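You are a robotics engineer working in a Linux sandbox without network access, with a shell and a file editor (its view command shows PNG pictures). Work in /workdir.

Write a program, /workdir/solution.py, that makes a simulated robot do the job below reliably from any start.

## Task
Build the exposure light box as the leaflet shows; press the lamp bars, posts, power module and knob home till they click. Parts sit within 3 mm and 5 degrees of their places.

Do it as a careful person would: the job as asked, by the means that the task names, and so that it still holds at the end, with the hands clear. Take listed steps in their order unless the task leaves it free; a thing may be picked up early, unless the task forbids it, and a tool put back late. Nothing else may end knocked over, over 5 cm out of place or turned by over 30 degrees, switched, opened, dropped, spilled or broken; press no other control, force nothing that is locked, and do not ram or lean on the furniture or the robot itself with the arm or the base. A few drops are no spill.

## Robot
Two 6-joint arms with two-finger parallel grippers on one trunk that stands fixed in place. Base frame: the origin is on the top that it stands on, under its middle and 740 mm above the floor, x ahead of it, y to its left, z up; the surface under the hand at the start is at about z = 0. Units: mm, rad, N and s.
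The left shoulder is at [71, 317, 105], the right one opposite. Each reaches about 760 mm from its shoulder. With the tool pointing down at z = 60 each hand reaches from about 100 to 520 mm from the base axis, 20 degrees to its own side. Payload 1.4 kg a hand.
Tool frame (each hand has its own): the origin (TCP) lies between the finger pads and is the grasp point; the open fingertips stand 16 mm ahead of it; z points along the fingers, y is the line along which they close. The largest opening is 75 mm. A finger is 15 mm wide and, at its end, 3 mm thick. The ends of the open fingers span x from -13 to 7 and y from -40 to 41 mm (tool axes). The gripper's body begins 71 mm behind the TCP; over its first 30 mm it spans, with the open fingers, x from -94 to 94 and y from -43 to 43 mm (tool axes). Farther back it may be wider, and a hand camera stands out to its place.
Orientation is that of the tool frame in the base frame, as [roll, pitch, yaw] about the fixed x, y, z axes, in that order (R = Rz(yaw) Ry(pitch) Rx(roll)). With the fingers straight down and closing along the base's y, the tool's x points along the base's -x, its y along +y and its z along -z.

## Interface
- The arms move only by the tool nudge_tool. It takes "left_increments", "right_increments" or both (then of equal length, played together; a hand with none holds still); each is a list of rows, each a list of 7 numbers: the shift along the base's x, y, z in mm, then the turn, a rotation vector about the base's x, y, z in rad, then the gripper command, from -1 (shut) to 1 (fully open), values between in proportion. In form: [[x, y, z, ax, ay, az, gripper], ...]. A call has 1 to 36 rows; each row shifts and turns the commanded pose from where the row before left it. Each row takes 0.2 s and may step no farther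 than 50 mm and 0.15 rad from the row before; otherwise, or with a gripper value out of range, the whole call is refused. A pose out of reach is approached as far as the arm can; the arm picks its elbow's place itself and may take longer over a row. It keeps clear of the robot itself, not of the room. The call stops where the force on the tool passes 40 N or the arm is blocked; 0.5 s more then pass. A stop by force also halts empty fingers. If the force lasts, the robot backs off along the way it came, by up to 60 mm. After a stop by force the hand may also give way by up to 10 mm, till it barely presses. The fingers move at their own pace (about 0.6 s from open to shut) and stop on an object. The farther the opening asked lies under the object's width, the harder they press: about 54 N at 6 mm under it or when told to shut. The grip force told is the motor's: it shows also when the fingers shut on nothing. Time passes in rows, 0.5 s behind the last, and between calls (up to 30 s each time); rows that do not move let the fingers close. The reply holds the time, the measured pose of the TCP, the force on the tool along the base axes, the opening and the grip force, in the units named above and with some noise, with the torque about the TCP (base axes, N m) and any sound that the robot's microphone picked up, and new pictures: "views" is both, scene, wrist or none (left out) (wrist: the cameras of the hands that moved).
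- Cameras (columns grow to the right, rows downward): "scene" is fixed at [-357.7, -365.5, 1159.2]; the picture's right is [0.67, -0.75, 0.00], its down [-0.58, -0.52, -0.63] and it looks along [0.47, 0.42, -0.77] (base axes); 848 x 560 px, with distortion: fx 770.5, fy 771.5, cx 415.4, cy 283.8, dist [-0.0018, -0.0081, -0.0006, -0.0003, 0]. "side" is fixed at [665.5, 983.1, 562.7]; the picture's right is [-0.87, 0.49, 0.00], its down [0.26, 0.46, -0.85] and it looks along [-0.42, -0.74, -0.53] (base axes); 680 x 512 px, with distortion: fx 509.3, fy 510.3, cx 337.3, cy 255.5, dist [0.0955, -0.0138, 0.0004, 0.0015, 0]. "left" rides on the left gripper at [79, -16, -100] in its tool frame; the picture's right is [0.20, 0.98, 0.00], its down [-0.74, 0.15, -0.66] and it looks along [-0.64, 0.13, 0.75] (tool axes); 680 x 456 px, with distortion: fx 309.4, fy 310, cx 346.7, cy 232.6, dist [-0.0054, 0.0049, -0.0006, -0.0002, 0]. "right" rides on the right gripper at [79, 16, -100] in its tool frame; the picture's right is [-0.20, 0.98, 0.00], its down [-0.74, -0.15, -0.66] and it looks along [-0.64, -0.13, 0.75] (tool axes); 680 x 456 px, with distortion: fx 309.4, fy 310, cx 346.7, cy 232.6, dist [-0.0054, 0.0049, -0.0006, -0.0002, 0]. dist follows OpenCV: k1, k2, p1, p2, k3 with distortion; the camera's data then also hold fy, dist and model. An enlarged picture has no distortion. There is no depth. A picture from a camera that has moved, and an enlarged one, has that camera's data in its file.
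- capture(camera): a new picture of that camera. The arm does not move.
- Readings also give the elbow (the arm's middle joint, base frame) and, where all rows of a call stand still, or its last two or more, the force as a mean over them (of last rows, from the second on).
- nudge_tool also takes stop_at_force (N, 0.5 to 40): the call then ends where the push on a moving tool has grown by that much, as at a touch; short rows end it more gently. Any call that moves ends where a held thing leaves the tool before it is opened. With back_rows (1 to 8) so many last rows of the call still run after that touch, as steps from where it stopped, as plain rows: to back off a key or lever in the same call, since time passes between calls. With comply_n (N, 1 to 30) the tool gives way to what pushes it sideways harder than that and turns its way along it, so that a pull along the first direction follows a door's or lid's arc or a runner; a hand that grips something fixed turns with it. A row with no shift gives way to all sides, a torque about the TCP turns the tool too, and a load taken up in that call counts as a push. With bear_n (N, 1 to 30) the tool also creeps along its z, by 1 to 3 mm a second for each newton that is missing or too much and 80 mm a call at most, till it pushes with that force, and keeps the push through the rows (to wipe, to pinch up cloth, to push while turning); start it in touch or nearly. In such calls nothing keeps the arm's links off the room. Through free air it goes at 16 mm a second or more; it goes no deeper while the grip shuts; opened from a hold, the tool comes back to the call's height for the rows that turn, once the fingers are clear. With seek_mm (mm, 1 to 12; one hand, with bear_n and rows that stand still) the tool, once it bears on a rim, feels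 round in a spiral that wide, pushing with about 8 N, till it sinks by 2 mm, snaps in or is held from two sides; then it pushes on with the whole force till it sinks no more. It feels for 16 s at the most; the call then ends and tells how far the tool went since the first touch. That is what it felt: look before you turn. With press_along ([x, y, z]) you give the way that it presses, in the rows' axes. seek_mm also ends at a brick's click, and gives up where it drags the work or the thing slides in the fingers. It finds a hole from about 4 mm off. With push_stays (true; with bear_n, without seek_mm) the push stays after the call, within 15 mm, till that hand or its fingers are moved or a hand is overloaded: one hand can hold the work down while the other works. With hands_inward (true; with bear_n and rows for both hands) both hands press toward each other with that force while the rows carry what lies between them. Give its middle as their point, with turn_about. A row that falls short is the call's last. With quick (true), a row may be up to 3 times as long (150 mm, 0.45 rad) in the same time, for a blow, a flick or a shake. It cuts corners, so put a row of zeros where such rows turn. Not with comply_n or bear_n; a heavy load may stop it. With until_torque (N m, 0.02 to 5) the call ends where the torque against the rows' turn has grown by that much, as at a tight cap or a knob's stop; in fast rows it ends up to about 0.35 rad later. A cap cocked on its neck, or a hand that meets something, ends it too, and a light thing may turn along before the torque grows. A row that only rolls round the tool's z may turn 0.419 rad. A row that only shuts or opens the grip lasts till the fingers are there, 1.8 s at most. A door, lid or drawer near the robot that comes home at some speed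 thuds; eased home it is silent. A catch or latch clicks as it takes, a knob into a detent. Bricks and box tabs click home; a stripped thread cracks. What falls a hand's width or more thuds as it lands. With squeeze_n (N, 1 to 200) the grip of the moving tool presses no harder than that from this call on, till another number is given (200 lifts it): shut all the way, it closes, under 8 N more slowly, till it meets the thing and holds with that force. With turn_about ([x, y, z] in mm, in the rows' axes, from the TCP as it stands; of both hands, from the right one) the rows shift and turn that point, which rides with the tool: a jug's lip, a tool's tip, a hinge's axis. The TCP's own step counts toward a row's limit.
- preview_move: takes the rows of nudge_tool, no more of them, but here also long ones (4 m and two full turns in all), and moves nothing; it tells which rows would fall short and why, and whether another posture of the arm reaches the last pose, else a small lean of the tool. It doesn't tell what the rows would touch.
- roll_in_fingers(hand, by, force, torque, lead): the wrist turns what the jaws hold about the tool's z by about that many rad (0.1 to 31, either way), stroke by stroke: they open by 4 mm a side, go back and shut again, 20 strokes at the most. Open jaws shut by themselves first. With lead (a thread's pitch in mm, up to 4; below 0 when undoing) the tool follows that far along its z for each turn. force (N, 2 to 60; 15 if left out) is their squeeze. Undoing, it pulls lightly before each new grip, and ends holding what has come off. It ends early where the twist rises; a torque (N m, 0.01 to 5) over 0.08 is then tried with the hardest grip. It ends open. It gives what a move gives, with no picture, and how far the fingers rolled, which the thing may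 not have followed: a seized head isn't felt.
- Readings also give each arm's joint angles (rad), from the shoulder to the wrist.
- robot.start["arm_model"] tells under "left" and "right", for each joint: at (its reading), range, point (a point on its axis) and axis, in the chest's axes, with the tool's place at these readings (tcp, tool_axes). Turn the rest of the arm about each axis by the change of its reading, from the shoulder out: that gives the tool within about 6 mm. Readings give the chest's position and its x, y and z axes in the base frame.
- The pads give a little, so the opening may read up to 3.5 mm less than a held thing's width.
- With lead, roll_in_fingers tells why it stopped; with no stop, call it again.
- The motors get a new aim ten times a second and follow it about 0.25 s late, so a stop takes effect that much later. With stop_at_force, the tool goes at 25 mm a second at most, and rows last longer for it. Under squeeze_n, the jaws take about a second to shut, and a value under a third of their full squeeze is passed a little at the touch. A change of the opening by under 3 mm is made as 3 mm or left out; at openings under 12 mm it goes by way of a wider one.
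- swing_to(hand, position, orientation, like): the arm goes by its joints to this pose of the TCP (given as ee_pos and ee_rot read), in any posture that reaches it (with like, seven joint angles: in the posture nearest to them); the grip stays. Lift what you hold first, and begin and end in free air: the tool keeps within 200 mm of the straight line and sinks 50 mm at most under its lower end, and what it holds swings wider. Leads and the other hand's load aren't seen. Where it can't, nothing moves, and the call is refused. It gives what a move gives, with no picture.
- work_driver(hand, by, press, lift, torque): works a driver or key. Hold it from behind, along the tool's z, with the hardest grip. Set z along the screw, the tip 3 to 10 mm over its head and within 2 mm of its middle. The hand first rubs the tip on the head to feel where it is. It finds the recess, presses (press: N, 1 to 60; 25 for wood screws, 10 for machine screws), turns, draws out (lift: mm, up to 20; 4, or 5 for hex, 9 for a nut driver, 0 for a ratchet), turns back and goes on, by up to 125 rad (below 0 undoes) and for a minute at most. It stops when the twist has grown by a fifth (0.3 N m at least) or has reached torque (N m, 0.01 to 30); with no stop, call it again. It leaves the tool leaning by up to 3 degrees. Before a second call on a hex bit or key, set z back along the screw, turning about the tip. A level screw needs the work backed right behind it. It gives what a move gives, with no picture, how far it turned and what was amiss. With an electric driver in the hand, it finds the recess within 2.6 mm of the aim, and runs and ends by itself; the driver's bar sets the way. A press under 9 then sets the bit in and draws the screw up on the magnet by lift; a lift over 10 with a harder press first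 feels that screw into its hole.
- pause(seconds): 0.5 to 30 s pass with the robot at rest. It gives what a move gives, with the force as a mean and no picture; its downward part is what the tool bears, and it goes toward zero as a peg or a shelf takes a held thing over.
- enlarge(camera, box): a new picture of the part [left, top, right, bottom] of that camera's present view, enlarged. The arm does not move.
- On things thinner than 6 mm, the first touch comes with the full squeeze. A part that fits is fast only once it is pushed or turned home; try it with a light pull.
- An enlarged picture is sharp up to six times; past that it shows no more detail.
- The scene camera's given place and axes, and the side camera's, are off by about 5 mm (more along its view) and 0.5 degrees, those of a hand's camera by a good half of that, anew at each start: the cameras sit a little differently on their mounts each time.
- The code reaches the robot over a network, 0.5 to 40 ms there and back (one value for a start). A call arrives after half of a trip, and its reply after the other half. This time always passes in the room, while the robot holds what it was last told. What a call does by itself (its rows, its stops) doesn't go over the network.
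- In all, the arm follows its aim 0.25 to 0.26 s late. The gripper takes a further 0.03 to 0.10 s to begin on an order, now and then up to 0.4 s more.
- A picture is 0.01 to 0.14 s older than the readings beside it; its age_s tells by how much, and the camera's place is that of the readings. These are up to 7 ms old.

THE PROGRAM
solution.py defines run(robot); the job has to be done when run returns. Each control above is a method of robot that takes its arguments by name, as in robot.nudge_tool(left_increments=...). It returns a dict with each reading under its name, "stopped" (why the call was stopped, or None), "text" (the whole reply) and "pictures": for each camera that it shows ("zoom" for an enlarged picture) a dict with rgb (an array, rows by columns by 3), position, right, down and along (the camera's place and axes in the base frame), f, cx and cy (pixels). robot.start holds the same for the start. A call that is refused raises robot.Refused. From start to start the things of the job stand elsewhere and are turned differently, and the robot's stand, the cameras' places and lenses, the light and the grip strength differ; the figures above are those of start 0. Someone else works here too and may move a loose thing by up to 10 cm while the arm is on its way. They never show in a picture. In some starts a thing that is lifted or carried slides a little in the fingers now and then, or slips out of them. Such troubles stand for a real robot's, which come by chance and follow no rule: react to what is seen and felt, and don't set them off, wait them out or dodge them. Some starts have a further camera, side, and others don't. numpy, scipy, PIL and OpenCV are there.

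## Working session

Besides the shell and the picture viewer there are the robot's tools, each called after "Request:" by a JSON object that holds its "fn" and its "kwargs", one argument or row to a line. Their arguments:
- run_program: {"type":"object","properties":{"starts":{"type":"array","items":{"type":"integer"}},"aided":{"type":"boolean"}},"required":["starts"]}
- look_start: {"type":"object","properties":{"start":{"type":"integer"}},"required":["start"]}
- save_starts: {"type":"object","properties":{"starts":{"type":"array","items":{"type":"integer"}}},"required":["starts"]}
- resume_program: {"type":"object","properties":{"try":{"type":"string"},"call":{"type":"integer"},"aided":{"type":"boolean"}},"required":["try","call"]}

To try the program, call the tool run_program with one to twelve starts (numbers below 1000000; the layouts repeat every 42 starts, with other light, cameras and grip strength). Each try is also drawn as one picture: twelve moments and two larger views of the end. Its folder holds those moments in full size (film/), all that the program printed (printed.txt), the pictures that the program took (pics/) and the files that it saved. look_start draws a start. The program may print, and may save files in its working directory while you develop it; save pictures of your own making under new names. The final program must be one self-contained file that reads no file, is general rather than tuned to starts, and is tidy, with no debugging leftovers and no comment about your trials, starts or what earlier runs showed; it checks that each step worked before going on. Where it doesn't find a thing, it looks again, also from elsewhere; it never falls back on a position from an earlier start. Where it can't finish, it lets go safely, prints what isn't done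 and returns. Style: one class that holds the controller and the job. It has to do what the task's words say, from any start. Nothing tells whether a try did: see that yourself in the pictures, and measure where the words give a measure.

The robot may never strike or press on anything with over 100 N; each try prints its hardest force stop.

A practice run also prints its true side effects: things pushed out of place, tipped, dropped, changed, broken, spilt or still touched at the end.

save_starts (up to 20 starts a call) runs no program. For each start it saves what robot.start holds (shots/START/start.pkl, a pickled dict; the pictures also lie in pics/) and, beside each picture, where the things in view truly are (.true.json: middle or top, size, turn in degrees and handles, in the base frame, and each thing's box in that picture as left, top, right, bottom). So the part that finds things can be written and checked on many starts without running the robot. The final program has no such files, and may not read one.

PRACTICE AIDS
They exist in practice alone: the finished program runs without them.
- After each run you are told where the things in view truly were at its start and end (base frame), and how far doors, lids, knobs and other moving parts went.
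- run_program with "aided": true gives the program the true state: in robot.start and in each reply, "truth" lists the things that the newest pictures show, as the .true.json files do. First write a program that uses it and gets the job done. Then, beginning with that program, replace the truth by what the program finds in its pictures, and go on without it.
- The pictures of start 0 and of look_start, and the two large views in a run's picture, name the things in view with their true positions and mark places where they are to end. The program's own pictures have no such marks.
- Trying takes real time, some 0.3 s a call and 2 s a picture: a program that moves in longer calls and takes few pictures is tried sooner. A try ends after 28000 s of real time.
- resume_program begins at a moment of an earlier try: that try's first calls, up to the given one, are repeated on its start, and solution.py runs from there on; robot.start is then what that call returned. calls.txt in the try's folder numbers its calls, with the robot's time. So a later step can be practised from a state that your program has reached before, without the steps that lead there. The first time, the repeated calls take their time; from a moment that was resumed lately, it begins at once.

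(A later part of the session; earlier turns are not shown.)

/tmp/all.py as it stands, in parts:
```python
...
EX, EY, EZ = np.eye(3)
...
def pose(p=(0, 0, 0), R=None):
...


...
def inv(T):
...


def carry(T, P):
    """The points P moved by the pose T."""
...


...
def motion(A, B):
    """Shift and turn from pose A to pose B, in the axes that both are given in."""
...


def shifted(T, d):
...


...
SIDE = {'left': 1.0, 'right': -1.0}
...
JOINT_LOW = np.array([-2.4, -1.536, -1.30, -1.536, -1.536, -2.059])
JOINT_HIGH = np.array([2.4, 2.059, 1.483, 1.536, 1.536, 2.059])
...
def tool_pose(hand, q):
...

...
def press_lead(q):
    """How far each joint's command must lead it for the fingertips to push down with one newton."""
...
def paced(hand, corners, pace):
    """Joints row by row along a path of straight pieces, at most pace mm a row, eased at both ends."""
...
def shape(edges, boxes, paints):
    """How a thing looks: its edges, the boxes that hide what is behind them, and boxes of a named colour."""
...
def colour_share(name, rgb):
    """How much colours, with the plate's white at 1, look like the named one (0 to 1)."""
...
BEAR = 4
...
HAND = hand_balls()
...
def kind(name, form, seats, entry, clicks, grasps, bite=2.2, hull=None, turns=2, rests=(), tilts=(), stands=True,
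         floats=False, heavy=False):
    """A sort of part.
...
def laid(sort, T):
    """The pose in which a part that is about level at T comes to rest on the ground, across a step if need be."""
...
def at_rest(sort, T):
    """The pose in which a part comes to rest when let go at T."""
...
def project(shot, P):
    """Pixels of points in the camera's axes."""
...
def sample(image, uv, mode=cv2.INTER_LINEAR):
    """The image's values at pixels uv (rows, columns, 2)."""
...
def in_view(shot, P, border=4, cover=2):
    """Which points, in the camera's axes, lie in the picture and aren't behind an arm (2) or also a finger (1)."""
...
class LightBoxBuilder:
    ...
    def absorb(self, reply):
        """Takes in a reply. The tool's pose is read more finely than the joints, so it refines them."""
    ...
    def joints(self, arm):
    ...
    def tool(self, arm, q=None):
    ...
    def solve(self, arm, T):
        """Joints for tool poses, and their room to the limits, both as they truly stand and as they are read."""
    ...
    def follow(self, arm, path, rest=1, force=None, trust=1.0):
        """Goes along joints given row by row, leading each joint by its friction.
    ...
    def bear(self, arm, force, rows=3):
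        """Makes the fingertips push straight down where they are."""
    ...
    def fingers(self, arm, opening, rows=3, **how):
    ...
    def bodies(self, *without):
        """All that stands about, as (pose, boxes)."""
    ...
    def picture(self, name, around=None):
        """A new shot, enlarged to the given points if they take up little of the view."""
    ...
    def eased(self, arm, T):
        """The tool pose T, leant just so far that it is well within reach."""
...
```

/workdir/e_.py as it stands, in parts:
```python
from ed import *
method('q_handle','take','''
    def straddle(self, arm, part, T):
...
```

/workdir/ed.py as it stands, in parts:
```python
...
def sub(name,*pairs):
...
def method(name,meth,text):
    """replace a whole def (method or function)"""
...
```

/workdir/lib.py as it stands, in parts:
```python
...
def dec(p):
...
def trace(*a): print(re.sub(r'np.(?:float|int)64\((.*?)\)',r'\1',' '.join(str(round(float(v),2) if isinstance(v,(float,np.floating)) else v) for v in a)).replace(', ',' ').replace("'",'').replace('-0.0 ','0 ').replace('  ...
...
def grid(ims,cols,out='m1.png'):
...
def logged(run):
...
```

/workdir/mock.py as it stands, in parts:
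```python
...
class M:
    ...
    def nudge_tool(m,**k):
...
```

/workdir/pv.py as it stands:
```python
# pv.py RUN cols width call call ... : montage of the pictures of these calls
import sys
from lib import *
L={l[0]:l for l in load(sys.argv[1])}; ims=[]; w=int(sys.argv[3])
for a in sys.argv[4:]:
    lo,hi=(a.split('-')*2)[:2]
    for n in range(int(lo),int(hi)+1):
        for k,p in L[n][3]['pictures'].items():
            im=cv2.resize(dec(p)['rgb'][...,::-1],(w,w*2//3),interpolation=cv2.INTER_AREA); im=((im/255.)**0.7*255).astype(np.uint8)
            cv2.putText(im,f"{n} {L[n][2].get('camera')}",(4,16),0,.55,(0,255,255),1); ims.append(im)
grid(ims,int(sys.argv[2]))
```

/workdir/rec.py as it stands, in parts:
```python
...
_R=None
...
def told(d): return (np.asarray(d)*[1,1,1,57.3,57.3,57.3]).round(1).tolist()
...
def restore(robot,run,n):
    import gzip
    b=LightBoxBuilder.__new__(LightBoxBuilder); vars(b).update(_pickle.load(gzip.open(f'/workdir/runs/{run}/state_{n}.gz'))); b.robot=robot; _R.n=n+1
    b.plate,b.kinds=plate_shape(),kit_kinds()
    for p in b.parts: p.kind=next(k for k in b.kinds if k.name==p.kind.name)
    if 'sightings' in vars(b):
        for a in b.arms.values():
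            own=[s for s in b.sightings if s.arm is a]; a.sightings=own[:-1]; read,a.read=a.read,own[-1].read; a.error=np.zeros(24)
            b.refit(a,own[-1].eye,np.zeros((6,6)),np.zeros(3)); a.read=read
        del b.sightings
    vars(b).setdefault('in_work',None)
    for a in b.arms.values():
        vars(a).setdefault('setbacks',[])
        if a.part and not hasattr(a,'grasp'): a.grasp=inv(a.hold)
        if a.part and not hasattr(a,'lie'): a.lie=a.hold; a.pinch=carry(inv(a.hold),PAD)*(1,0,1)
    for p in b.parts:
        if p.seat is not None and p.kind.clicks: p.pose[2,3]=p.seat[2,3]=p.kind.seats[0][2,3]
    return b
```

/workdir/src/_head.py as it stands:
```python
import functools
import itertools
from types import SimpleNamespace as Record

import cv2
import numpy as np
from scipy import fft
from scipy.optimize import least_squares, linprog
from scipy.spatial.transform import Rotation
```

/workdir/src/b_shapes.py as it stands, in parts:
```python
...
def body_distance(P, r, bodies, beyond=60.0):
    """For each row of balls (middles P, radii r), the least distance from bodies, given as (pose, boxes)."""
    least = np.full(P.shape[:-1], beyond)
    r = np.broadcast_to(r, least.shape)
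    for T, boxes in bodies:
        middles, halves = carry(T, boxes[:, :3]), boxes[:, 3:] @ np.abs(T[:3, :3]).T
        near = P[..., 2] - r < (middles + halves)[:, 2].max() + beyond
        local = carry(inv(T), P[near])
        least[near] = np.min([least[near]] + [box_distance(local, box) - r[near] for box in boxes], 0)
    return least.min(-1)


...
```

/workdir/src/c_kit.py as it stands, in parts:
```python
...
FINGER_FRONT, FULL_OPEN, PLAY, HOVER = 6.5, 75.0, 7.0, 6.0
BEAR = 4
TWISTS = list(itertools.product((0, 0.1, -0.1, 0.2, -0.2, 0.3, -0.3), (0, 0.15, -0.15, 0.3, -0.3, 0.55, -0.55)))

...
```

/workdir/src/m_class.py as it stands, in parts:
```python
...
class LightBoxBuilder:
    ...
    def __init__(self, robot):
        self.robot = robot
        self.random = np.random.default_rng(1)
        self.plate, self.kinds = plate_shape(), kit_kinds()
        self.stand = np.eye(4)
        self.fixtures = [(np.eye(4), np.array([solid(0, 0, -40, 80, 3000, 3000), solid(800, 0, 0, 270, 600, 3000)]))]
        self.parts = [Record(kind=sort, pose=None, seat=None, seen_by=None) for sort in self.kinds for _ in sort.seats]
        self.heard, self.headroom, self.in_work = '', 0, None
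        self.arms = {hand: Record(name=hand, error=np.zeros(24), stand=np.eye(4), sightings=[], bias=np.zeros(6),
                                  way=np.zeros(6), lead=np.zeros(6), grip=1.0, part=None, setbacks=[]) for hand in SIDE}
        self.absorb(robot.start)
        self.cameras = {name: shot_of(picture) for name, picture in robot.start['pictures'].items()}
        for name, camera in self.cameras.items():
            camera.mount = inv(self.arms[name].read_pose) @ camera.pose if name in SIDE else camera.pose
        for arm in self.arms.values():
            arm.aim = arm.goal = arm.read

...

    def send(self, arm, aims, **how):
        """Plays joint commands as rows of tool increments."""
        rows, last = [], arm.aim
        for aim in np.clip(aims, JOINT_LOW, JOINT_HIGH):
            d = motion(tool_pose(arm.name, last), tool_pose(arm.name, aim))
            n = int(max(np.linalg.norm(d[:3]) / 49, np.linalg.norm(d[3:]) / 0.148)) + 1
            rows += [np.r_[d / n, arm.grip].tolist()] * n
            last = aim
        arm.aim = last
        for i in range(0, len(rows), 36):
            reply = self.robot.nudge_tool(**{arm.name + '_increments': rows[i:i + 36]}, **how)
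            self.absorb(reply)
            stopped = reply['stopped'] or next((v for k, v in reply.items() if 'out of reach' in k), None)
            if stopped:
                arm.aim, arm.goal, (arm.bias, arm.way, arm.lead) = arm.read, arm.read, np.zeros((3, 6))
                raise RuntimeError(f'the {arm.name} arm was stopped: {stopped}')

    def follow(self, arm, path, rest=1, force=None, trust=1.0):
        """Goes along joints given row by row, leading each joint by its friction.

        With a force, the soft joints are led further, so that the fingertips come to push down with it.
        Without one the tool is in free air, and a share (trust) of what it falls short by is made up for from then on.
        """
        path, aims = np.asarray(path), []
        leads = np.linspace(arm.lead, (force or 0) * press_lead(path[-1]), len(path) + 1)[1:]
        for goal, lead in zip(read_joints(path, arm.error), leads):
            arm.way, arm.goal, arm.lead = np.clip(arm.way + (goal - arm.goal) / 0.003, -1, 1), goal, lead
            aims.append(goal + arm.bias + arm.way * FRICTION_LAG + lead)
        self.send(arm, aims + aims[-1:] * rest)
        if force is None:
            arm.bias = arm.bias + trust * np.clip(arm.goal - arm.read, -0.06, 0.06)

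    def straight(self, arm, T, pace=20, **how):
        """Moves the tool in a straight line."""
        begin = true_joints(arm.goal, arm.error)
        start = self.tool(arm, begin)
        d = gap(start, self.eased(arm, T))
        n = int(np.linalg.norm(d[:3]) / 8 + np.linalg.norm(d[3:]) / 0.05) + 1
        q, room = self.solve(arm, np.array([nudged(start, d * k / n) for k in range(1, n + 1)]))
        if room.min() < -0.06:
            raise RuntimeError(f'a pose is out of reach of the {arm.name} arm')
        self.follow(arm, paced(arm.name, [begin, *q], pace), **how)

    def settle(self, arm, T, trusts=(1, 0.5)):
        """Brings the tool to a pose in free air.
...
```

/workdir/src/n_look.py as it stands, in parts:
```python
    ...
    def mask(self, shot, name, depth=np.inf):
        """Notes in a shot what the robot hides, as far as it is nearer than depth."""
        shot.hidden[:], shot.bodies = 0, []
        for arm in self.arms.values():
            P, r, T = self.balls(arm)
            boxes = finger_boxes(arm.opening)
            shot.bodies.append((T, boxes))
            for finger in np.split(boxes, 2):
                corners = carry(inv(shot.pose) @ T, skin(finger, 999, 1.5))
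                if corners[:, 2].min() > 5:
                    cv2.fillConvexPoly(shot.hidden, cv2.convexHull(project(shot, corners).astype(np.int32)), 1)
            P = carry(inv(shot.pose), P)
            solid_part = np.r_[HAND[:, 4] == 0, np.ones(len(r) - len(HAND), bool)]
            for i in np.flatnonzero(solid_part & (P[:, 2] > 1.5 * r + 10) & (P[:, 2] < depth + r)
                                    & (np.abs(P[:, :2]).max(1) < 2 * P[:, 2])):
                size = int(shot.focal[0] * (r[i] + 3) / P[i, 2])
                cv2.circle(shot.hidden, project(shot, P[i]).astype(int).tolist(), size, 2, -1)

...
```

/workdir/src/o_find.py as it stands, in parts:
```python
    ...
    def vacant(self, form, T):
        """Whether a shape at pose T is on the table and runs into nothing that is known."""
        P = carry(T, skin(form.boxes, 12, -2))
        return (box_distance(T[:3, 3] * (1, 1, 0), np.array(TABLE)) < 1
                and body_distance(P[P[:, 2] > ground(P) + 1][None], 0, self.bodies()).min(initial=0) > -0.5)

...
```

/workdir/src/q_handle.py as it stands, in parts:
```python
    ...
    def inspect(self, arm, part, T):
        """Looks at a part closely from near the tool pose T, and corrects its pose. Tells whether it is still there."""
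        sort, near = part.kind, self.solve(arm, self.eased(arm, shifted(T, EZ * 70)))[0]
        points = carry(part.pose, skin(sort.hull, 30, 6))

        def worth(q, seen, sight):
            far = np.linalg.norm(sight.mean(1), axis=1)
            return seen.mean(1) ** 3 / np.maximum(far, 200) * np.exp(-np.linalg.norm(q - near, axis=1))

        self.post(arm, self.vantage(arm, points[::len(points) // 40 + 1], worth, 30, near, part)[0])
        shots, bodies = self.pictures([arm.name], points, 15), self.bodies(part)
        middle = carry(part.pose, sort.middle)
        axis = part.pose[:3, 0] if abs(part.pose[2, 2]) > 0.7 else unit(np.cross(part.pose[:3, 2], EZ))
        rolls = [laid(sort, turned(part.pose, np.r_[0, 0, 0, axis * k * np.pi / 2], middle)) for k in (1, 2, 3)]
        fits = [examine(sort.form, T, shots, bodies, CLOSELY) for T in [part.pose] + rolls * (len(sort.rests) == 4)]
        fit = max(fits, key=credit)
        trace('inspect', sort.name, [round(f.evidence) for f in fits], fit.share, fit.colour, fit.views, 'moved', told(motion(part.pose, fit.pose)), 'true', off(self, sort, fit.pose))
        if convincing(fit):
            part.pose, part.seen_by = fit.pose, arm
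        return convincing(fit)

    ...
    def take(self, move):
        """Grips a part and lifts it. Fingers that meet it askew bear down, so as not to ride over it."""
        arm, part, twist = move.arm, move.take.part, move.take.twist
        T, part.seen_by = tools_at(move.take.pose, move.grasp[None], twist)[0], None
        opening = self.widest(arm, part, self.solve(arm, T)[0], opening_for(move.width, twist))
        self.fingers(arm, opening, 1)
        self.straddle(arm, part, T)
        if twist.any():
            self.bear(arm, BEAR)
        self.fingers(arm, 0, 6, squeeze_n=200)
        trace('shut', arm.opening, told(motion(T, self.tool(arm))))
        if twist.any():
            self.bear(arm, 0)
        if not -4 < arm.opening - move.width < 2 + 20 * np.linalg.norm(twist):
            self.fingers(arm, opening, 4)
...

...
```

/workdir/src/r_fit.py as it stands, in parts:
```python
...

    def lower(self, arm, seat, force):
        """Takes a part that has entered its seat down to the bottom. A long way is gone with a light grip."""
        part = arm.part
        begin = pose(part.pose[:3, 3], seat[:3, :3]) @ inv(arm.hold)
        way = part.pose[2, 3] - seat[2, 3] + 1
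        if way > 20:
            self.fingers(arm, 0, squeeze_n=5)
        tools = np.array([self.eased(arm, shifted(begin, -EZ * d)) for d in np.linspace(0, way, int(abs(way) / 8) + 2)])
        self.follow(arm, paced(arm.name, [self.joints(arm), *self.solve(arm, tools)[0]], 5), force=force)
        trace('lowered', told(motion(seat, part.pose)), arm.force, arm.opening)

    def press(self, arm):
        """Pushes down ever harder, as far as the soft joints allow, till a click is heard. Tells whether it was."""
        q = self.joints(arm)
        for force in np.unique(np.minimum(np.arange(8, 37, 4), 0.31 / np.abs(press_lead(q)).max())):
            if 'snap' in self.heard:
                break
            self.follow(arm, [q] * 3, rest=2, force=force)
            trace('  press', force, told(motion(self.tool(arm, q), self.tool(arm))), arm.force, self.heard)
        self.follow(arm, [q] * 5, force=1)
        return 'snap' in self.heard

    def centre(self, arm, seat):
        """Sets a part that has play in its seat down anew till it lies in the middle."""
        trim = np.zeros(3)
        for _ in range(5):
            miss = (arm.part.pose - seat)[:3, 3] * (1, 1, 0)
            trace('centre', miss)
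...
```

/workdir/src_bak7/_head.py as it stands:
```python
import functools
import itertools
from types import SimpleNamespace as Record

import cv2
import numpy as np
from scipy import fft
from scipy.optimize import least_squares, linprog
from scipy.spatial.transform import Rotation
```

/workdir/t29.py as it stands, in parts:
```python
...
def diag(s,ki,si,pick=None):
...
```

```bash
cd /workdir && ./tr.sh 026_start51 225 288 | sed -E 's/ t[0-9]+\]/]/' | cut -c1-185; python3 pv.py 026_start51 3 520 303-305 372-374
```

```text
[227] sight .77 .87 [r100:.79 s47:.9 s36:.56] moved [.3 -1.8 1.9 .7 -.2 .1] true ([-17.5 -1.3 3.4] .1 0)
[229] at grasp [-.09 -.95 -.7 ]
[230] shut 14.8 [.1 -3.9 2.5 .1 0 .0]
[236] hold 14.8 [.67 .66 .71] .88 [s41:.4 s53:.81 r44:.91] moved [8.9 -1.0 -.9 -.1 -.2 .2] true ([-8.3 -2.1 3.2] .2 0)
[236] plan lamp bar 21.12 [(right [605.0 -73.0 17.0] 59 1.9 7) (right [600.0 -75.0 8.0] 0 7.8 6) (right [285.0 -170.0 15.0] 58 .9 7) (left [285.0 -170.0 9.0] 0 7.8 4) (left [.0 -54.0 33
[243] plan lamp bar 16.17 [(right [604.0 -72.0 8.0] 10 6.7 [0 0 0]) (right [600.0 -132.0 6.0] 59 .3 7) (right [600.0 -132.0 .0] 50 6.9 4) (right [.0 -54.0 33.0] 50 1.9 .0)]
[247] inspect lamp bar [18 2 58 17] .8 .85 [s180:.95 r133:.54 s42:.97] moved [15.9 -1.4 -.4 59.7 -169.0 -.2] true ([.7 2.0 -.3] -.3 90)
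[247] plan lamp bar 14.8 [(right [620.0 -73.0 8.0] 1 7.4 [0 0 0]) (right [580.0 -55.0 6.0] 58 .9 7) (right [580.0 -55.0 .0] 50 2.0 4) (right [.0 -54.0 33.0] 50 1.9 .0)]
[255] sight .72 .87 [r204:.42 s198:.96 s51:.98] moved [-.3 -.7 -.1 -.3 -.1 -.4] true ([.4 1.4 -.4] -.7 90)
[257] at grasp [ .36 -.24  1.23]
[258] shut 15.1 [-.8 -.5 1.3 0 0 -.3]
[264] hold 15.1 [.79 .79 .83] .84 [s209:.95 r120:.59 s96:.89] moved [.7 .7 -1.7 .1 .1 .5] true ([.9 1.6 -.3] -.1 90)
[264] plan lamp bar 11.5 [(right [580.0 2.0 6.0] 58 2.5 7) (right [580.0 2.0 .0] 50 5.3 4) (right [.0 -54.0 33.0] 50 1.9 .0)]
[271] plan lamp bar 3.57 [(right [578.0 6.0 .0] 50 4.0 [0 0 0]) (right [.0 -54.0 33.0] 50 1.9 .0)]
[275] inspect lamp bar [-10 -11 -3 -3] .32 .09 [r101:.11 s62:.67 s6:.3] moved [1.1 -.9 15.8 136.5 116.8 -.5] true ([13.4 -9.6 -.2] -.1 90)
[279] scan right .53 .96 1.0
[281] scan right .23 .37 1.0
[283] scan right .06 .11 .43
[285] found lamp bar .61 .93 350.49 [565.95  16.61  -.62] [.01 .03 1.  ]
[285] plan lamp bar 4.67 [(right [566.0 17.0 -1.0] 41 1.3 [0 0 0]) (right [.0 -54.0 33.0] 40 2.0 .0)]
[288] inspect lamp bar [13 18 21 44] .83 .92 [r202:.82 s41:.89] moved [6.9 -6.2 7.8 -69.1 -59.8 -.5] true ([1.5 1.4 -.8] .3 90)
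[288] plan lamp bar 14.49 [(right [573.0 10.0 7.0] 9 5.9 [0 0 0]) (right [246.0 -113.0 15.0] 59 .3 7) (left [246.0 -113.0 9.0] 0 7.8 4) (left [.0 -54.0 33.0] 0 2.8 .0)]
```

View /workdir/m1.png

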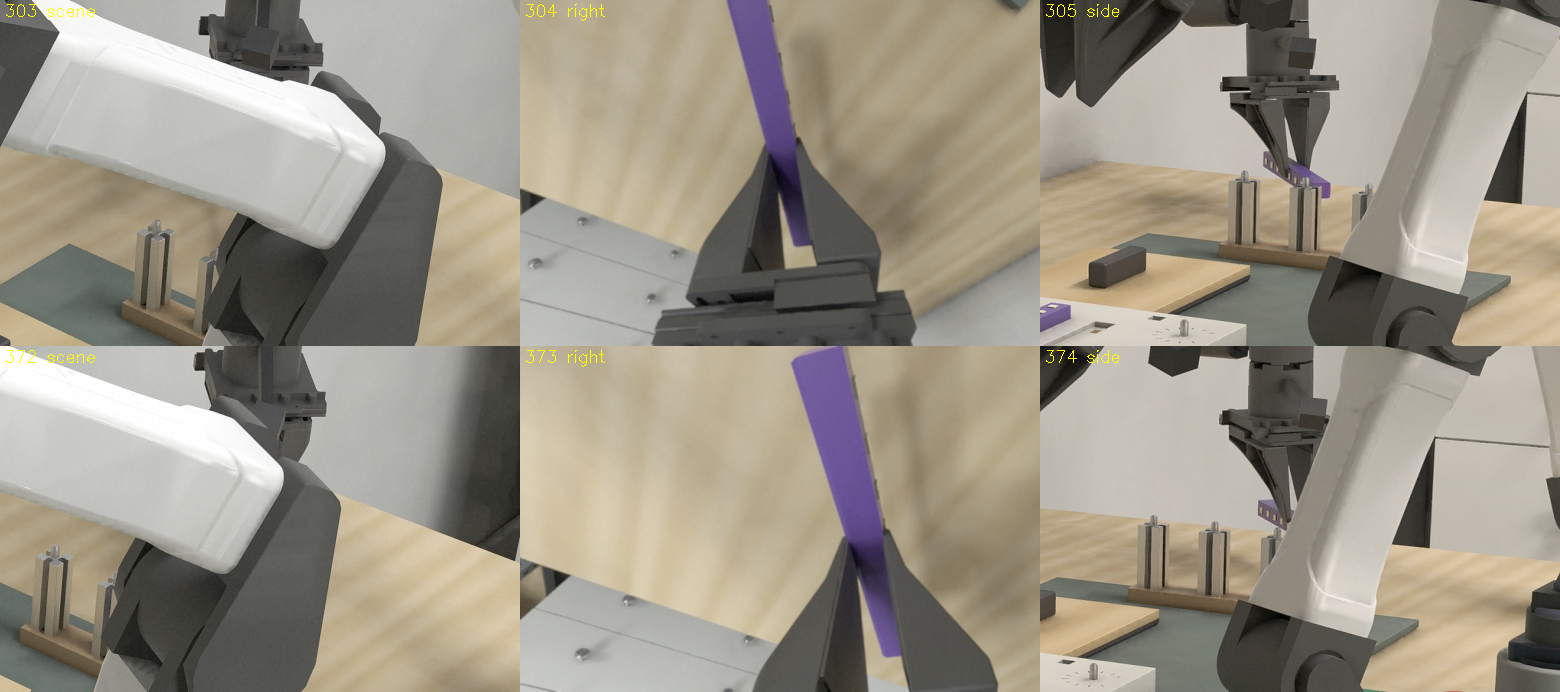

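```bash
cd /workdir && ./tr.sh 026_start51 0 225 | grep -E "found lamp|plan|inspect" | sed -E 's/ t[0-9]+\]/]/' | cut -c1-185 | tail -22; python3 pv.py 026_start51 3 520 212-220
```

```text
[60] found lamp bar .92 .87 378.2 [250.07 -77.07   9.1 ] [.   .01 1.  ]
[60] found lamp bar .85 .82 390.88 [ 301.13 -249.94    5.34] [.06 .15 .99]
[60] found lamp bar .74 .78 316.44 [ 249.76 -165.2     9.34] [-.    .01  1.  ]
[60] found lamp bar .62 .8 91.46 [ 231.95 -120.13   24.83] [ .02 -.01 -1.  ]
[60] plan lamp bar 2.03 [(left [301.0 -250.0 5.0] 9 7.9 [0 0 0]) (left [.0 54.0 33.0] 0 2.8 .0)]
[64] inspect lamp bar [124 -10 -3 -10] .97 .91 [s235:.96 l247:.98 s3:.76] moved [-.4 .2 .2 1.0 .4 .1] true ([0 .4 .4] .1 10)
[64] plan lamp bar 2.03 [(left [250.0 -165.0 9.0] 1 8.0 [0 0 0]) (left [.0 54.0 33.0] 0 2.8 .0)]
[68] inspect lamp bar [71 -2 40 2] .97 .95 [l189:.98 s60:.97 s29:.86] moved [-.2 -.1 -.1 .1 -.1 -.1] true ([.1 .1 .2] .1 0)
[68] plan lamp bar 2.03 [(left [250.0 -165.0 9.0] 1 7.9 [0 0 0]) (left [.0 54.0 33.0] 0 2.8 .0)]
[84] plan lamp bar 1.09 [(left [.0 54.0 33.0] 0 1.5 .0)]
[115] plan lamp bar 2.03 [(left [301.0 -250.0 6.0] 10 6.6 [0 0 0]) (left [.0 18.0 33.0] 0 2.8 .0)]
[132] plan lamp bar .71 [(left [.0 18.0 33.0] 0 3.1 .0)]
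[163] plan lamp bar 2.04 [(left [250.0 -77.0 9.0] 1 7.7 [0 0 0]) (left [.0 -18.0 33.0] 0 2.8 .0)]
[168] inspect lamp bar [101 17 46 19] .94 .85 [l245:.98 s124:.86 s51:.92] moved [0 -.3 -.2 -.9 .1 .0] true ([.6 .1 -.1] .2 0)
[168] plan lamp bar 2.05 [(left [250.0 -77.0 9.0] 0 7.7 [0 0 0]) (left [.0 -18.0 33.0] 0 2.8 .0)]
[185] plan lamp bar .65 [(left [.0 -18.0 33.0] 0 3.5 .0)]
[215] plan lamp bar 29.79 [(right [232.0 -120.0 25.0] 9 6.9 [0 0 0]) (right [497.0 -35.0 17.0] 59 .5 7) (right [502.0 -36.0 8.0] 0 7.8 6) (right [167.0 -151.0 15.0] 58 .9 7) (left [167.
[219] inspect lamp bar [27 -12 -21 -22] .76 .9 [r112:.8 s42:.89 s35:.49] moved [.2 -1.0 1.6 .6 .8 .1] true ([-17.8 .5 1.5] 0 0)
[219] plan lamp bar 29.86 [(right [232.0 -121.0 26.0] 10 8.3 [0 0 0]) (right [576.0 -71.0 17.0] 59 .5 7) (right [580.0 -75.0 8.0] 0 7.8 6) (right [207.0 -151.0 15.0] 58 .9 7) (left [207
```

View /workdir/m1.png

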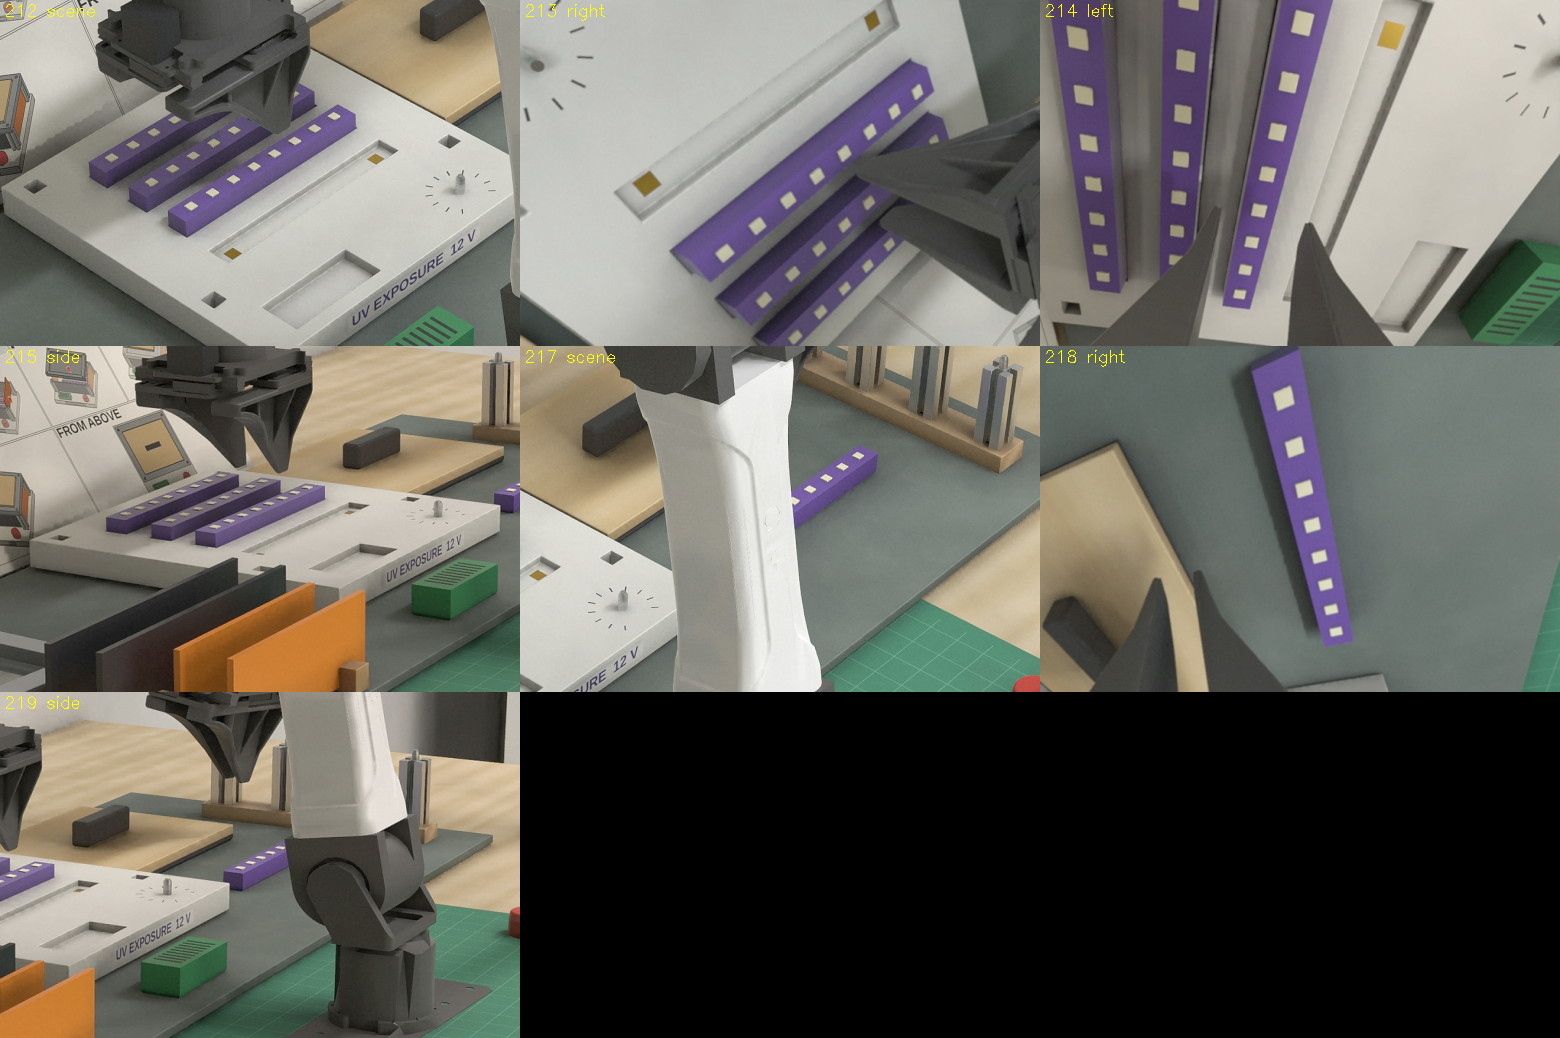

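```bash
cd /workdir && cat > t54.py <<'E'
from lib import *
for run in ['026_start44','026_start50','026_start58','026_start70','025_start53','025_start64']:
    L=logged(run); F=[]
    for n in L:
        if L[n][1]=='nudge_tool':
            h=next(k for k in L[n][2] if 'incr' in k).split('_')[0]; r=L[n][3]
            if len(L[n][2][h+'_increments'])>14 or L.get(n+1,(0,'nudge_tool'))[1]!='nudge_tool': F.append((round(np.linalg.norm(r[h+'_ft_force']),1),n))
    F.sort(); trace(run,len(F),F[len(F)//2],F[-5:])
E
python3 t54.py
```

```text
026_start44 288 (1.0 235) [(2.9 1167) (3.0 851) (4.3 255) (4.9 762) (7.8 864)]
026_start50 189 (1.2 300) [(4.1 914) (4.1 951) (4.5 929) (4.9 936) (6.2 990)]
026_start58 201 (1.1 12) [(3.6 1047) (3.9 1049) (4.3 1063) (4.5 1056) (5.5 1042)]
026_start70 204 (1.1 403) [(4.3 1049) (4.3 1070) (4.5 1063) (4.9 356) (5.8 827)]
025_start53 181 (1.2 436) [(4.2 1003) (4.2 1026) (4.6 998) (5.4 684) (7.3 427)]
025_start64 183 (1.1 939) [(4.2 961) (4.4 914) (4.6 907) (5.7 77) (5.7 489)]
```

```bash
cd /workdir && rm -rf src_bak9 && cp -r src src_bak9 && python3 - <<'E'
from ed import *
method('m_class','send','''
    def send(self, arm, aims, **how):
        """Plays joint commands as rows of tool increments. After a stop, the command is known only roughly."""
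        rows, first = [], arm.aim
        for aim in np.clip(aims, JOINT_LOW, JOINT_HIGH):
            d = motion(tool_pose(arm.name, arm.aim), tool_pose(arm.name, aim))
            n = int(max(np.linalg.norm(d[:3]) / 49, np.linalg.norm(d[3:]) / 0.148)) + 1
            rows += [np.r_[d / n, arm.grip].tolist()] * n
            arm.aim = aim
        for i in range(0, len(rows), 36):
            reply = self.robot.nudge_tool(**{arm.name + '_increments': rows[i:i + 36]}, **how)
            self.absorb(reply)
            stopped = reply['stopped'] or next((v for k, v in reply.items() if 'out of reach' in k), None)
            if stopped:
                arm.aim, arm.astray = (first + arm.aim) / 2, True
                if reply['stopped'] or not arm.lead.any():
                    arm.aim, arm.goal, (arm.bias, arm.way, arm.lead) = arm.read, arm.read, np.zeros((3, 6))
                raise RuntimeError(f'the {arm.name} arm was stopped: {stopped}')
''')
sub('m_class','''        if force is None:
            arm.bias = arm.bias + trust * np.clip(arm.goal - arm.read, -0.06, 0.06)
''','''        if force is None:
            self.trim(arm, trust)

    def trim(self, arm, trust):
        """Learns from how far an arm in free air fell short. One that has met something gives way instead."""
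        miss = arm.goal - arm.read
        if np.linalg.norm(arm.force) > 18 and np.abs(miss).max() > 0.05:
            arm.goal = arm.read
            self.send(arm, np.linspace(arm.aim, arm.aim - miss, 4))
            raise RuntimeError(f'the {arm.name} hand has met something')
        if arm.astray:
            arm.aim, arm.goal, arm.astray = arm.aim - miss, arm.read, False
        else:
            arm.bias = arm.bias + trust * np.clip(miss, -0.06, 0.06)
''',
"way=np.zeros(6), lead=np.zeros(6), grip=1.0, part=None, setbacks=[]) for hand in SIDE}",
"way=np.zeros(6), lead=np.zeros(6), astray=False, grip=1.0, part=None, setbacks=[])\n                     for hand in SIDE}")
sub('n_look',"size = int(shot.focal[0] * (r[i] + 3) / P[i, 2])","size = int(shot.focal[0] * (r[i] + (3 if i < len(HAND) else 12)) / P[i, 2])")
sub('q_handle',"rolls = [laid(sort,","rolls = [at_rest(sort,",
'''Fingers that meet it askew bear down, so as not to ride over it.''','''Fingers that meet a heavy one askew bear down, so as not to ride over it.''',
'''        if twist.any():
            self.bear(arm, BEAR)''','''        if twist.any() and part.kind.heavy:
            self.bear(arm, 4)''','''        if twist.any():
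            self.bear(arm, 0)''','''        if arm.lead.any():
            self.bear(arm, 0)''')
sub('c_kit',"BEAR = 4\n","")
sub('b_shapes',"    return least.min(-1)\n","    return least.min(-1, initial=beyond)\n")
sub('o_find',"self.bodies()).min(initial=0) > -0.5)","self.bodies())[0] > -0.5)")
method('r_fit','lower','''
    def lower(self, arm, seat, force):
        """Takes a part that has entered its seat down to the bottom; once it is well in, with a light grip."""
        part = arm.part
        begin, way = pose(part.pose[:3, 3], seat[:3, :3]) @ inv(arm.hold), part.pose[2, 3] - seat[2, 3] + 1
        for top, bottom in ((0, 18), (18, way)) if way > 20 else ((0, way),):
            if top:
                self.fingers(arm, 0, squeeze_n=5)
            depths = np.linspace(top, bottom, int(abs(bottom - top) / 8) + 2)
            q = self.solve(arm, np.array([self.eased(arm, shifted(begin, -EZ * d)) for d in depths]))[0]
            self.follow(arm, paced(arm.name, [q[0] if top else self.joints(arm), *q], 5), force=force)
            trace('lowered', told(motion(seat, part.pose)), arm.force, arm.opening)
        if part.pose[2, 3] - seat[2, 3] > 20:
            self.bear(arm, 0)
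            raise RuntimeError(f'the {part.kind.name} sticks on its way down')
''')
method('r_fit','press','''
    def press(self, arm):
        """Pushes down ever harder, as far as the arm can, till a click is heard. Tells whether it was."""
        q = self.joints(arm)
        for force in np.unique(np.minimum(np.arange(8, 37, 4), 0.31 / np.abs(press_lead(q)).max())):
            if 'snap' in self.heard:
                break
            try:
                self.follow(arm, [q] * 3, rest=2, force=force)
            except RuntimeError as trouble:
                print(f'Pressing no harder: {trouble}')
                break
            trace('  press', force, told(motion(self.tool(arm, q), self.tool(arm))), arm.force, self.heard)
        self.follow(arm, [q] * 5, force=1)
        return 'snap' in self.heard
''')
sub('rec.py',"vars(a).setdefault('setbacks',[])","vars(a).setdefault('setbacks',[]); vars(a).setdefault('astray',False)")
E
grep -h "lowered" runs/02[56]*/trace.txt | awk '$NF<5' | cut -c1-100 | awk '{printf "%s %s %s %s %s %s | ", $4,$5,$6,$7,$8,$9; if (NR%4==0) print ""}'
```

```text
[-1.4 1.9 -0.5 2.0 1.8 0.0] | [-0.6 -0.5 -0.6 -0.1 -0.2 -0.2] | [-0.5 -1.0 1.1 0.1 0.1 0.2] | [-0.3 -0.5 -0.2 -0.2 -0.2 -0.0] | 
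[-0.2 -0.5 -0.4 -0.3 0.2 -0.1] | [-1.1 -0.6 -0.2 -0.1 0.1 0.0] | [0 -0.9 -0.5 -0.1 0.1 -0.1] | [-0.7 -0.6 0.2 -0.2 -0.2 -0.1] | 
[-0.4 -0.4 -0.9 -0.1 0.2 -0.1] | [-0.6 -0.8 -0.3 -0.1 -0.2 -0.1] | [-0.6 -1.2 -0.1 0 -0.1 0.1] | [0.1 -1.2 -0.1 -0.1 -0.3 -0.2] | 
[9.1 3.2 59.4 3.3 -5.9 -1.5] | [0.2 -1.3 -0.9 0 0.2 -0.1] | [-1.4 0 -0.4 -0.1 0.3 -0.0] | [-0.7 0 -0.2 -0.1 0.1 -0.1] | 
[0.2 -1.1 -1.0 -0.1 0 -0.1] | [-1.2 0.4 -0.2 0.3 0.1 -0.1] | [-0.2 -0.5 -0.4 -0.2 0.3 -0.2] | [0.3 -0.7 -0.1 0 0 -0.1] | 
[-0.1 -1.0 -0.7 0.1 -0.3 -0.2] | [-1.0 0.3 -0.6 -0.1 0 -0.1] | [0.1 0.4 -0.5 -0.2 0.1 -0.1] | [-0.3 -0.5 -0.3 -0.2 0.2 0.0] | 
[0 0 -0.3 -0.2 0 -0.0] | [0.5 -0.5 -0.1 0.2 -0.2 -0.1] | [-0.7 -0.6 -0.6 -0.1 -0.1 0.1] | [-0.3 -1.2 -0.7 0 0.1 0.1] | 
[0.1 -0.2 0 0.2 0 0.1] | 
```

```bash
cd /workdir && python3 - <<'E'
from ed import *
method('d_vision','blocked','''
def free_share(eye, P, bodies, shrink=0.25):
    """The share of each line of sight, from eye to the points P, that comes before bodies, given as (pose, boxes)."""
    free = np.ones(len(P))
    for T, boxes in bodies:
        back = inv(T)
        o = carry(back, eye)
        d = carry(back, P) - o
        d = 1 / np.where(np.abs(d) < 1e-9, 1e-9, d)[:, None]
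        mid, half = (boxes[:, :3] - o) * d, (boxes[:, 3:] - shrink) * np.abs(d)
        near, far = (mid - half).max(-1), (mid + half).min(-1)
        free = np.minimum(free, np.where((near < far) & (far > 0), near, 1).min(-1))
    return free


def blocked(eye, P, bodies):
    return free_share(eye, P, bodies) < 1
''')
E
cat >> src/e_search.py <<'E'


def relief(bodies, middle, half):
    """A function that tells the height of all that is known under points, within a part of the table."""
    low, counts = np.subtract(middle, half) - 60, ((np.array(half) + 60) / 2).astype(int)
    cells = np.c_[low + 4 * np.indices(counts).reshape(2, -1).T, np.zeros(counts.prod())]
    heights = 1e6 * (1 - free_share(EZ * 1e6, cells, [(T, boxes[boxes[:, 2] < 200]) for T, boxes in bodies
                                                      if boxes[0, 2] < 200])).reshape(counts)
    return lambda P: heights[tuple(np.moveaxis(np.clip((P[..., :2] - low) / 4 + 0.5, 0, counts - 1).astype(int), -1, 0))]


def sketch(shot, colour, bodies):
    """A shot redrawn without distortion at about 1 mm a pixel.

    Gives its projection matrix, its pixels per mm, and layers: the edges' doubled direction (two layers) and their
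    strength, the share of a colour, and the depth to which the view is free.
    """
    centre = shot.pose[:3, :3] @ np.r_[(shot.size / 2 - shot.centre) / shot.focal, 1]
    fine = shot.focal[0] * max(-centre[2], 0.3) / shot.pose[2, 3]
    step = max(fine, 1)
    uv = np.dstack(np.meshgrid(*[np.arange(0, n, step) for n in shot.size]))
    rays = np.dstack([(uv - shot.centre) / shot.focal, np.ones(uv.shape[:2])]) * 3000
    rgb = sample(cv2.GaussianBlur(shot.image, (0, 0), 0.4 * step), project(shot, rays)) / shot.white
    slope = (cv2.Scharr(np.log(rgb + 0.08), -1, 1, 0) + 1j * cv2.Scharr(np.log(rgb + 0.08), -1, 0, 1)) / 32
    seen = in_view(shot, rays, 4 + 2 * step, 1)
    edges = -(slope ** 2).sum(2) / ((np.abs(slope) ** 2).sum(2) + 0.004) * seen
    free = free_share(shot.pose[:3, 3], carry(shot.pose, rays[1::4, 1::4].reshape(-1, 3)), bodies)
    depth = cv2.resize(3000 * free.reshape(rays[1::4, 1::4].shape[:2]), seen.shape[::-1], interpolation=cv2.INTER_NEAREST)
    lens = np.vstack([np.c_[np.diag(shot.focal), shot.centre] / step, EZ])
    return Record(matrix=np.float32(lens @ inv(shot.pose)[:3]), scale=fine / step, depth=np.float32(depth * seen),
                  layers=np.dstack([edges.real, edges.imag, np.abs(edges), colour_share(colour, rgb)]).astype(np.float32))
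E
cat >> lib.py <<'E'
def shots_between(run,lo,hi,cp):
    L=logged(run); cur={}; get=lambda camera,box=None: dict(pictures={'zoom':cur['p'],camera:cur['p']})
    b=restore(Record(enlarge=get,capture=get),run,cp); out=[]; m=lo
    while L[m][1]!='nudge_tool': m-=1
    for n in range(m,hi+1):
        if L[n][1]=='nudge_tool': b.absorb(L[n][3])
        elif n>=lo and L[n][2]['camera'] in b.cameras: cur['p']=dec(list(L[n][3]['pictures'].values())[0]); out.append(b.picture(L[n][2]['camera'])); out[-1].n=n
    _R.truth=list({(t['name'],*t['centre']):t for n in range(lo,hi+1) for t in L[n][3].get('truth') or []}.values())
    return b,out
E
cat > t55.py <<'E'
from lib import *
import time
ims=[]
for run,lo,hi,cp,c in (('026_start46',405,411,400,'metal'),('026_start44',880,887,834,'black')):
    b,S=shots_between(run,lo,hi,cp); t=time.time()
    for s in S[-4:]:
        k=sketch(s,c,b.bodies()); print(s.n,s.name,k.scale,k.depth.shape,time.time()-t)
        im=np.dstack([k.depth<1,k.layers[...,2],k.layers[...,3]])*255; ims.append(cv2.resize(im.astype(np.uint8),(480,320),interpolation=cv2.INTER_AREA))
grid(ims,4)
E
python3 t55.py
```

```text
406 scene 1.0 (277, 416) 0.0956261157989502
407 side 1.0 (307, 406) 0.18503546714782715
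409 right 0.7349616050925528 (456, 680) 0.4149291515350342
411 right 0.6200127666027514 (456, 680) 0.642071008682251
881 scene 1.0 (327, 490) 0.10319352149963379
882 side 1.0 (229, 303) 0.15195441246032715
884 right 0.7845445968862841 (456, 680) 0.378436803817749
887 left 0.8445234818830617 (456, 680) 0.5968081951141357
```

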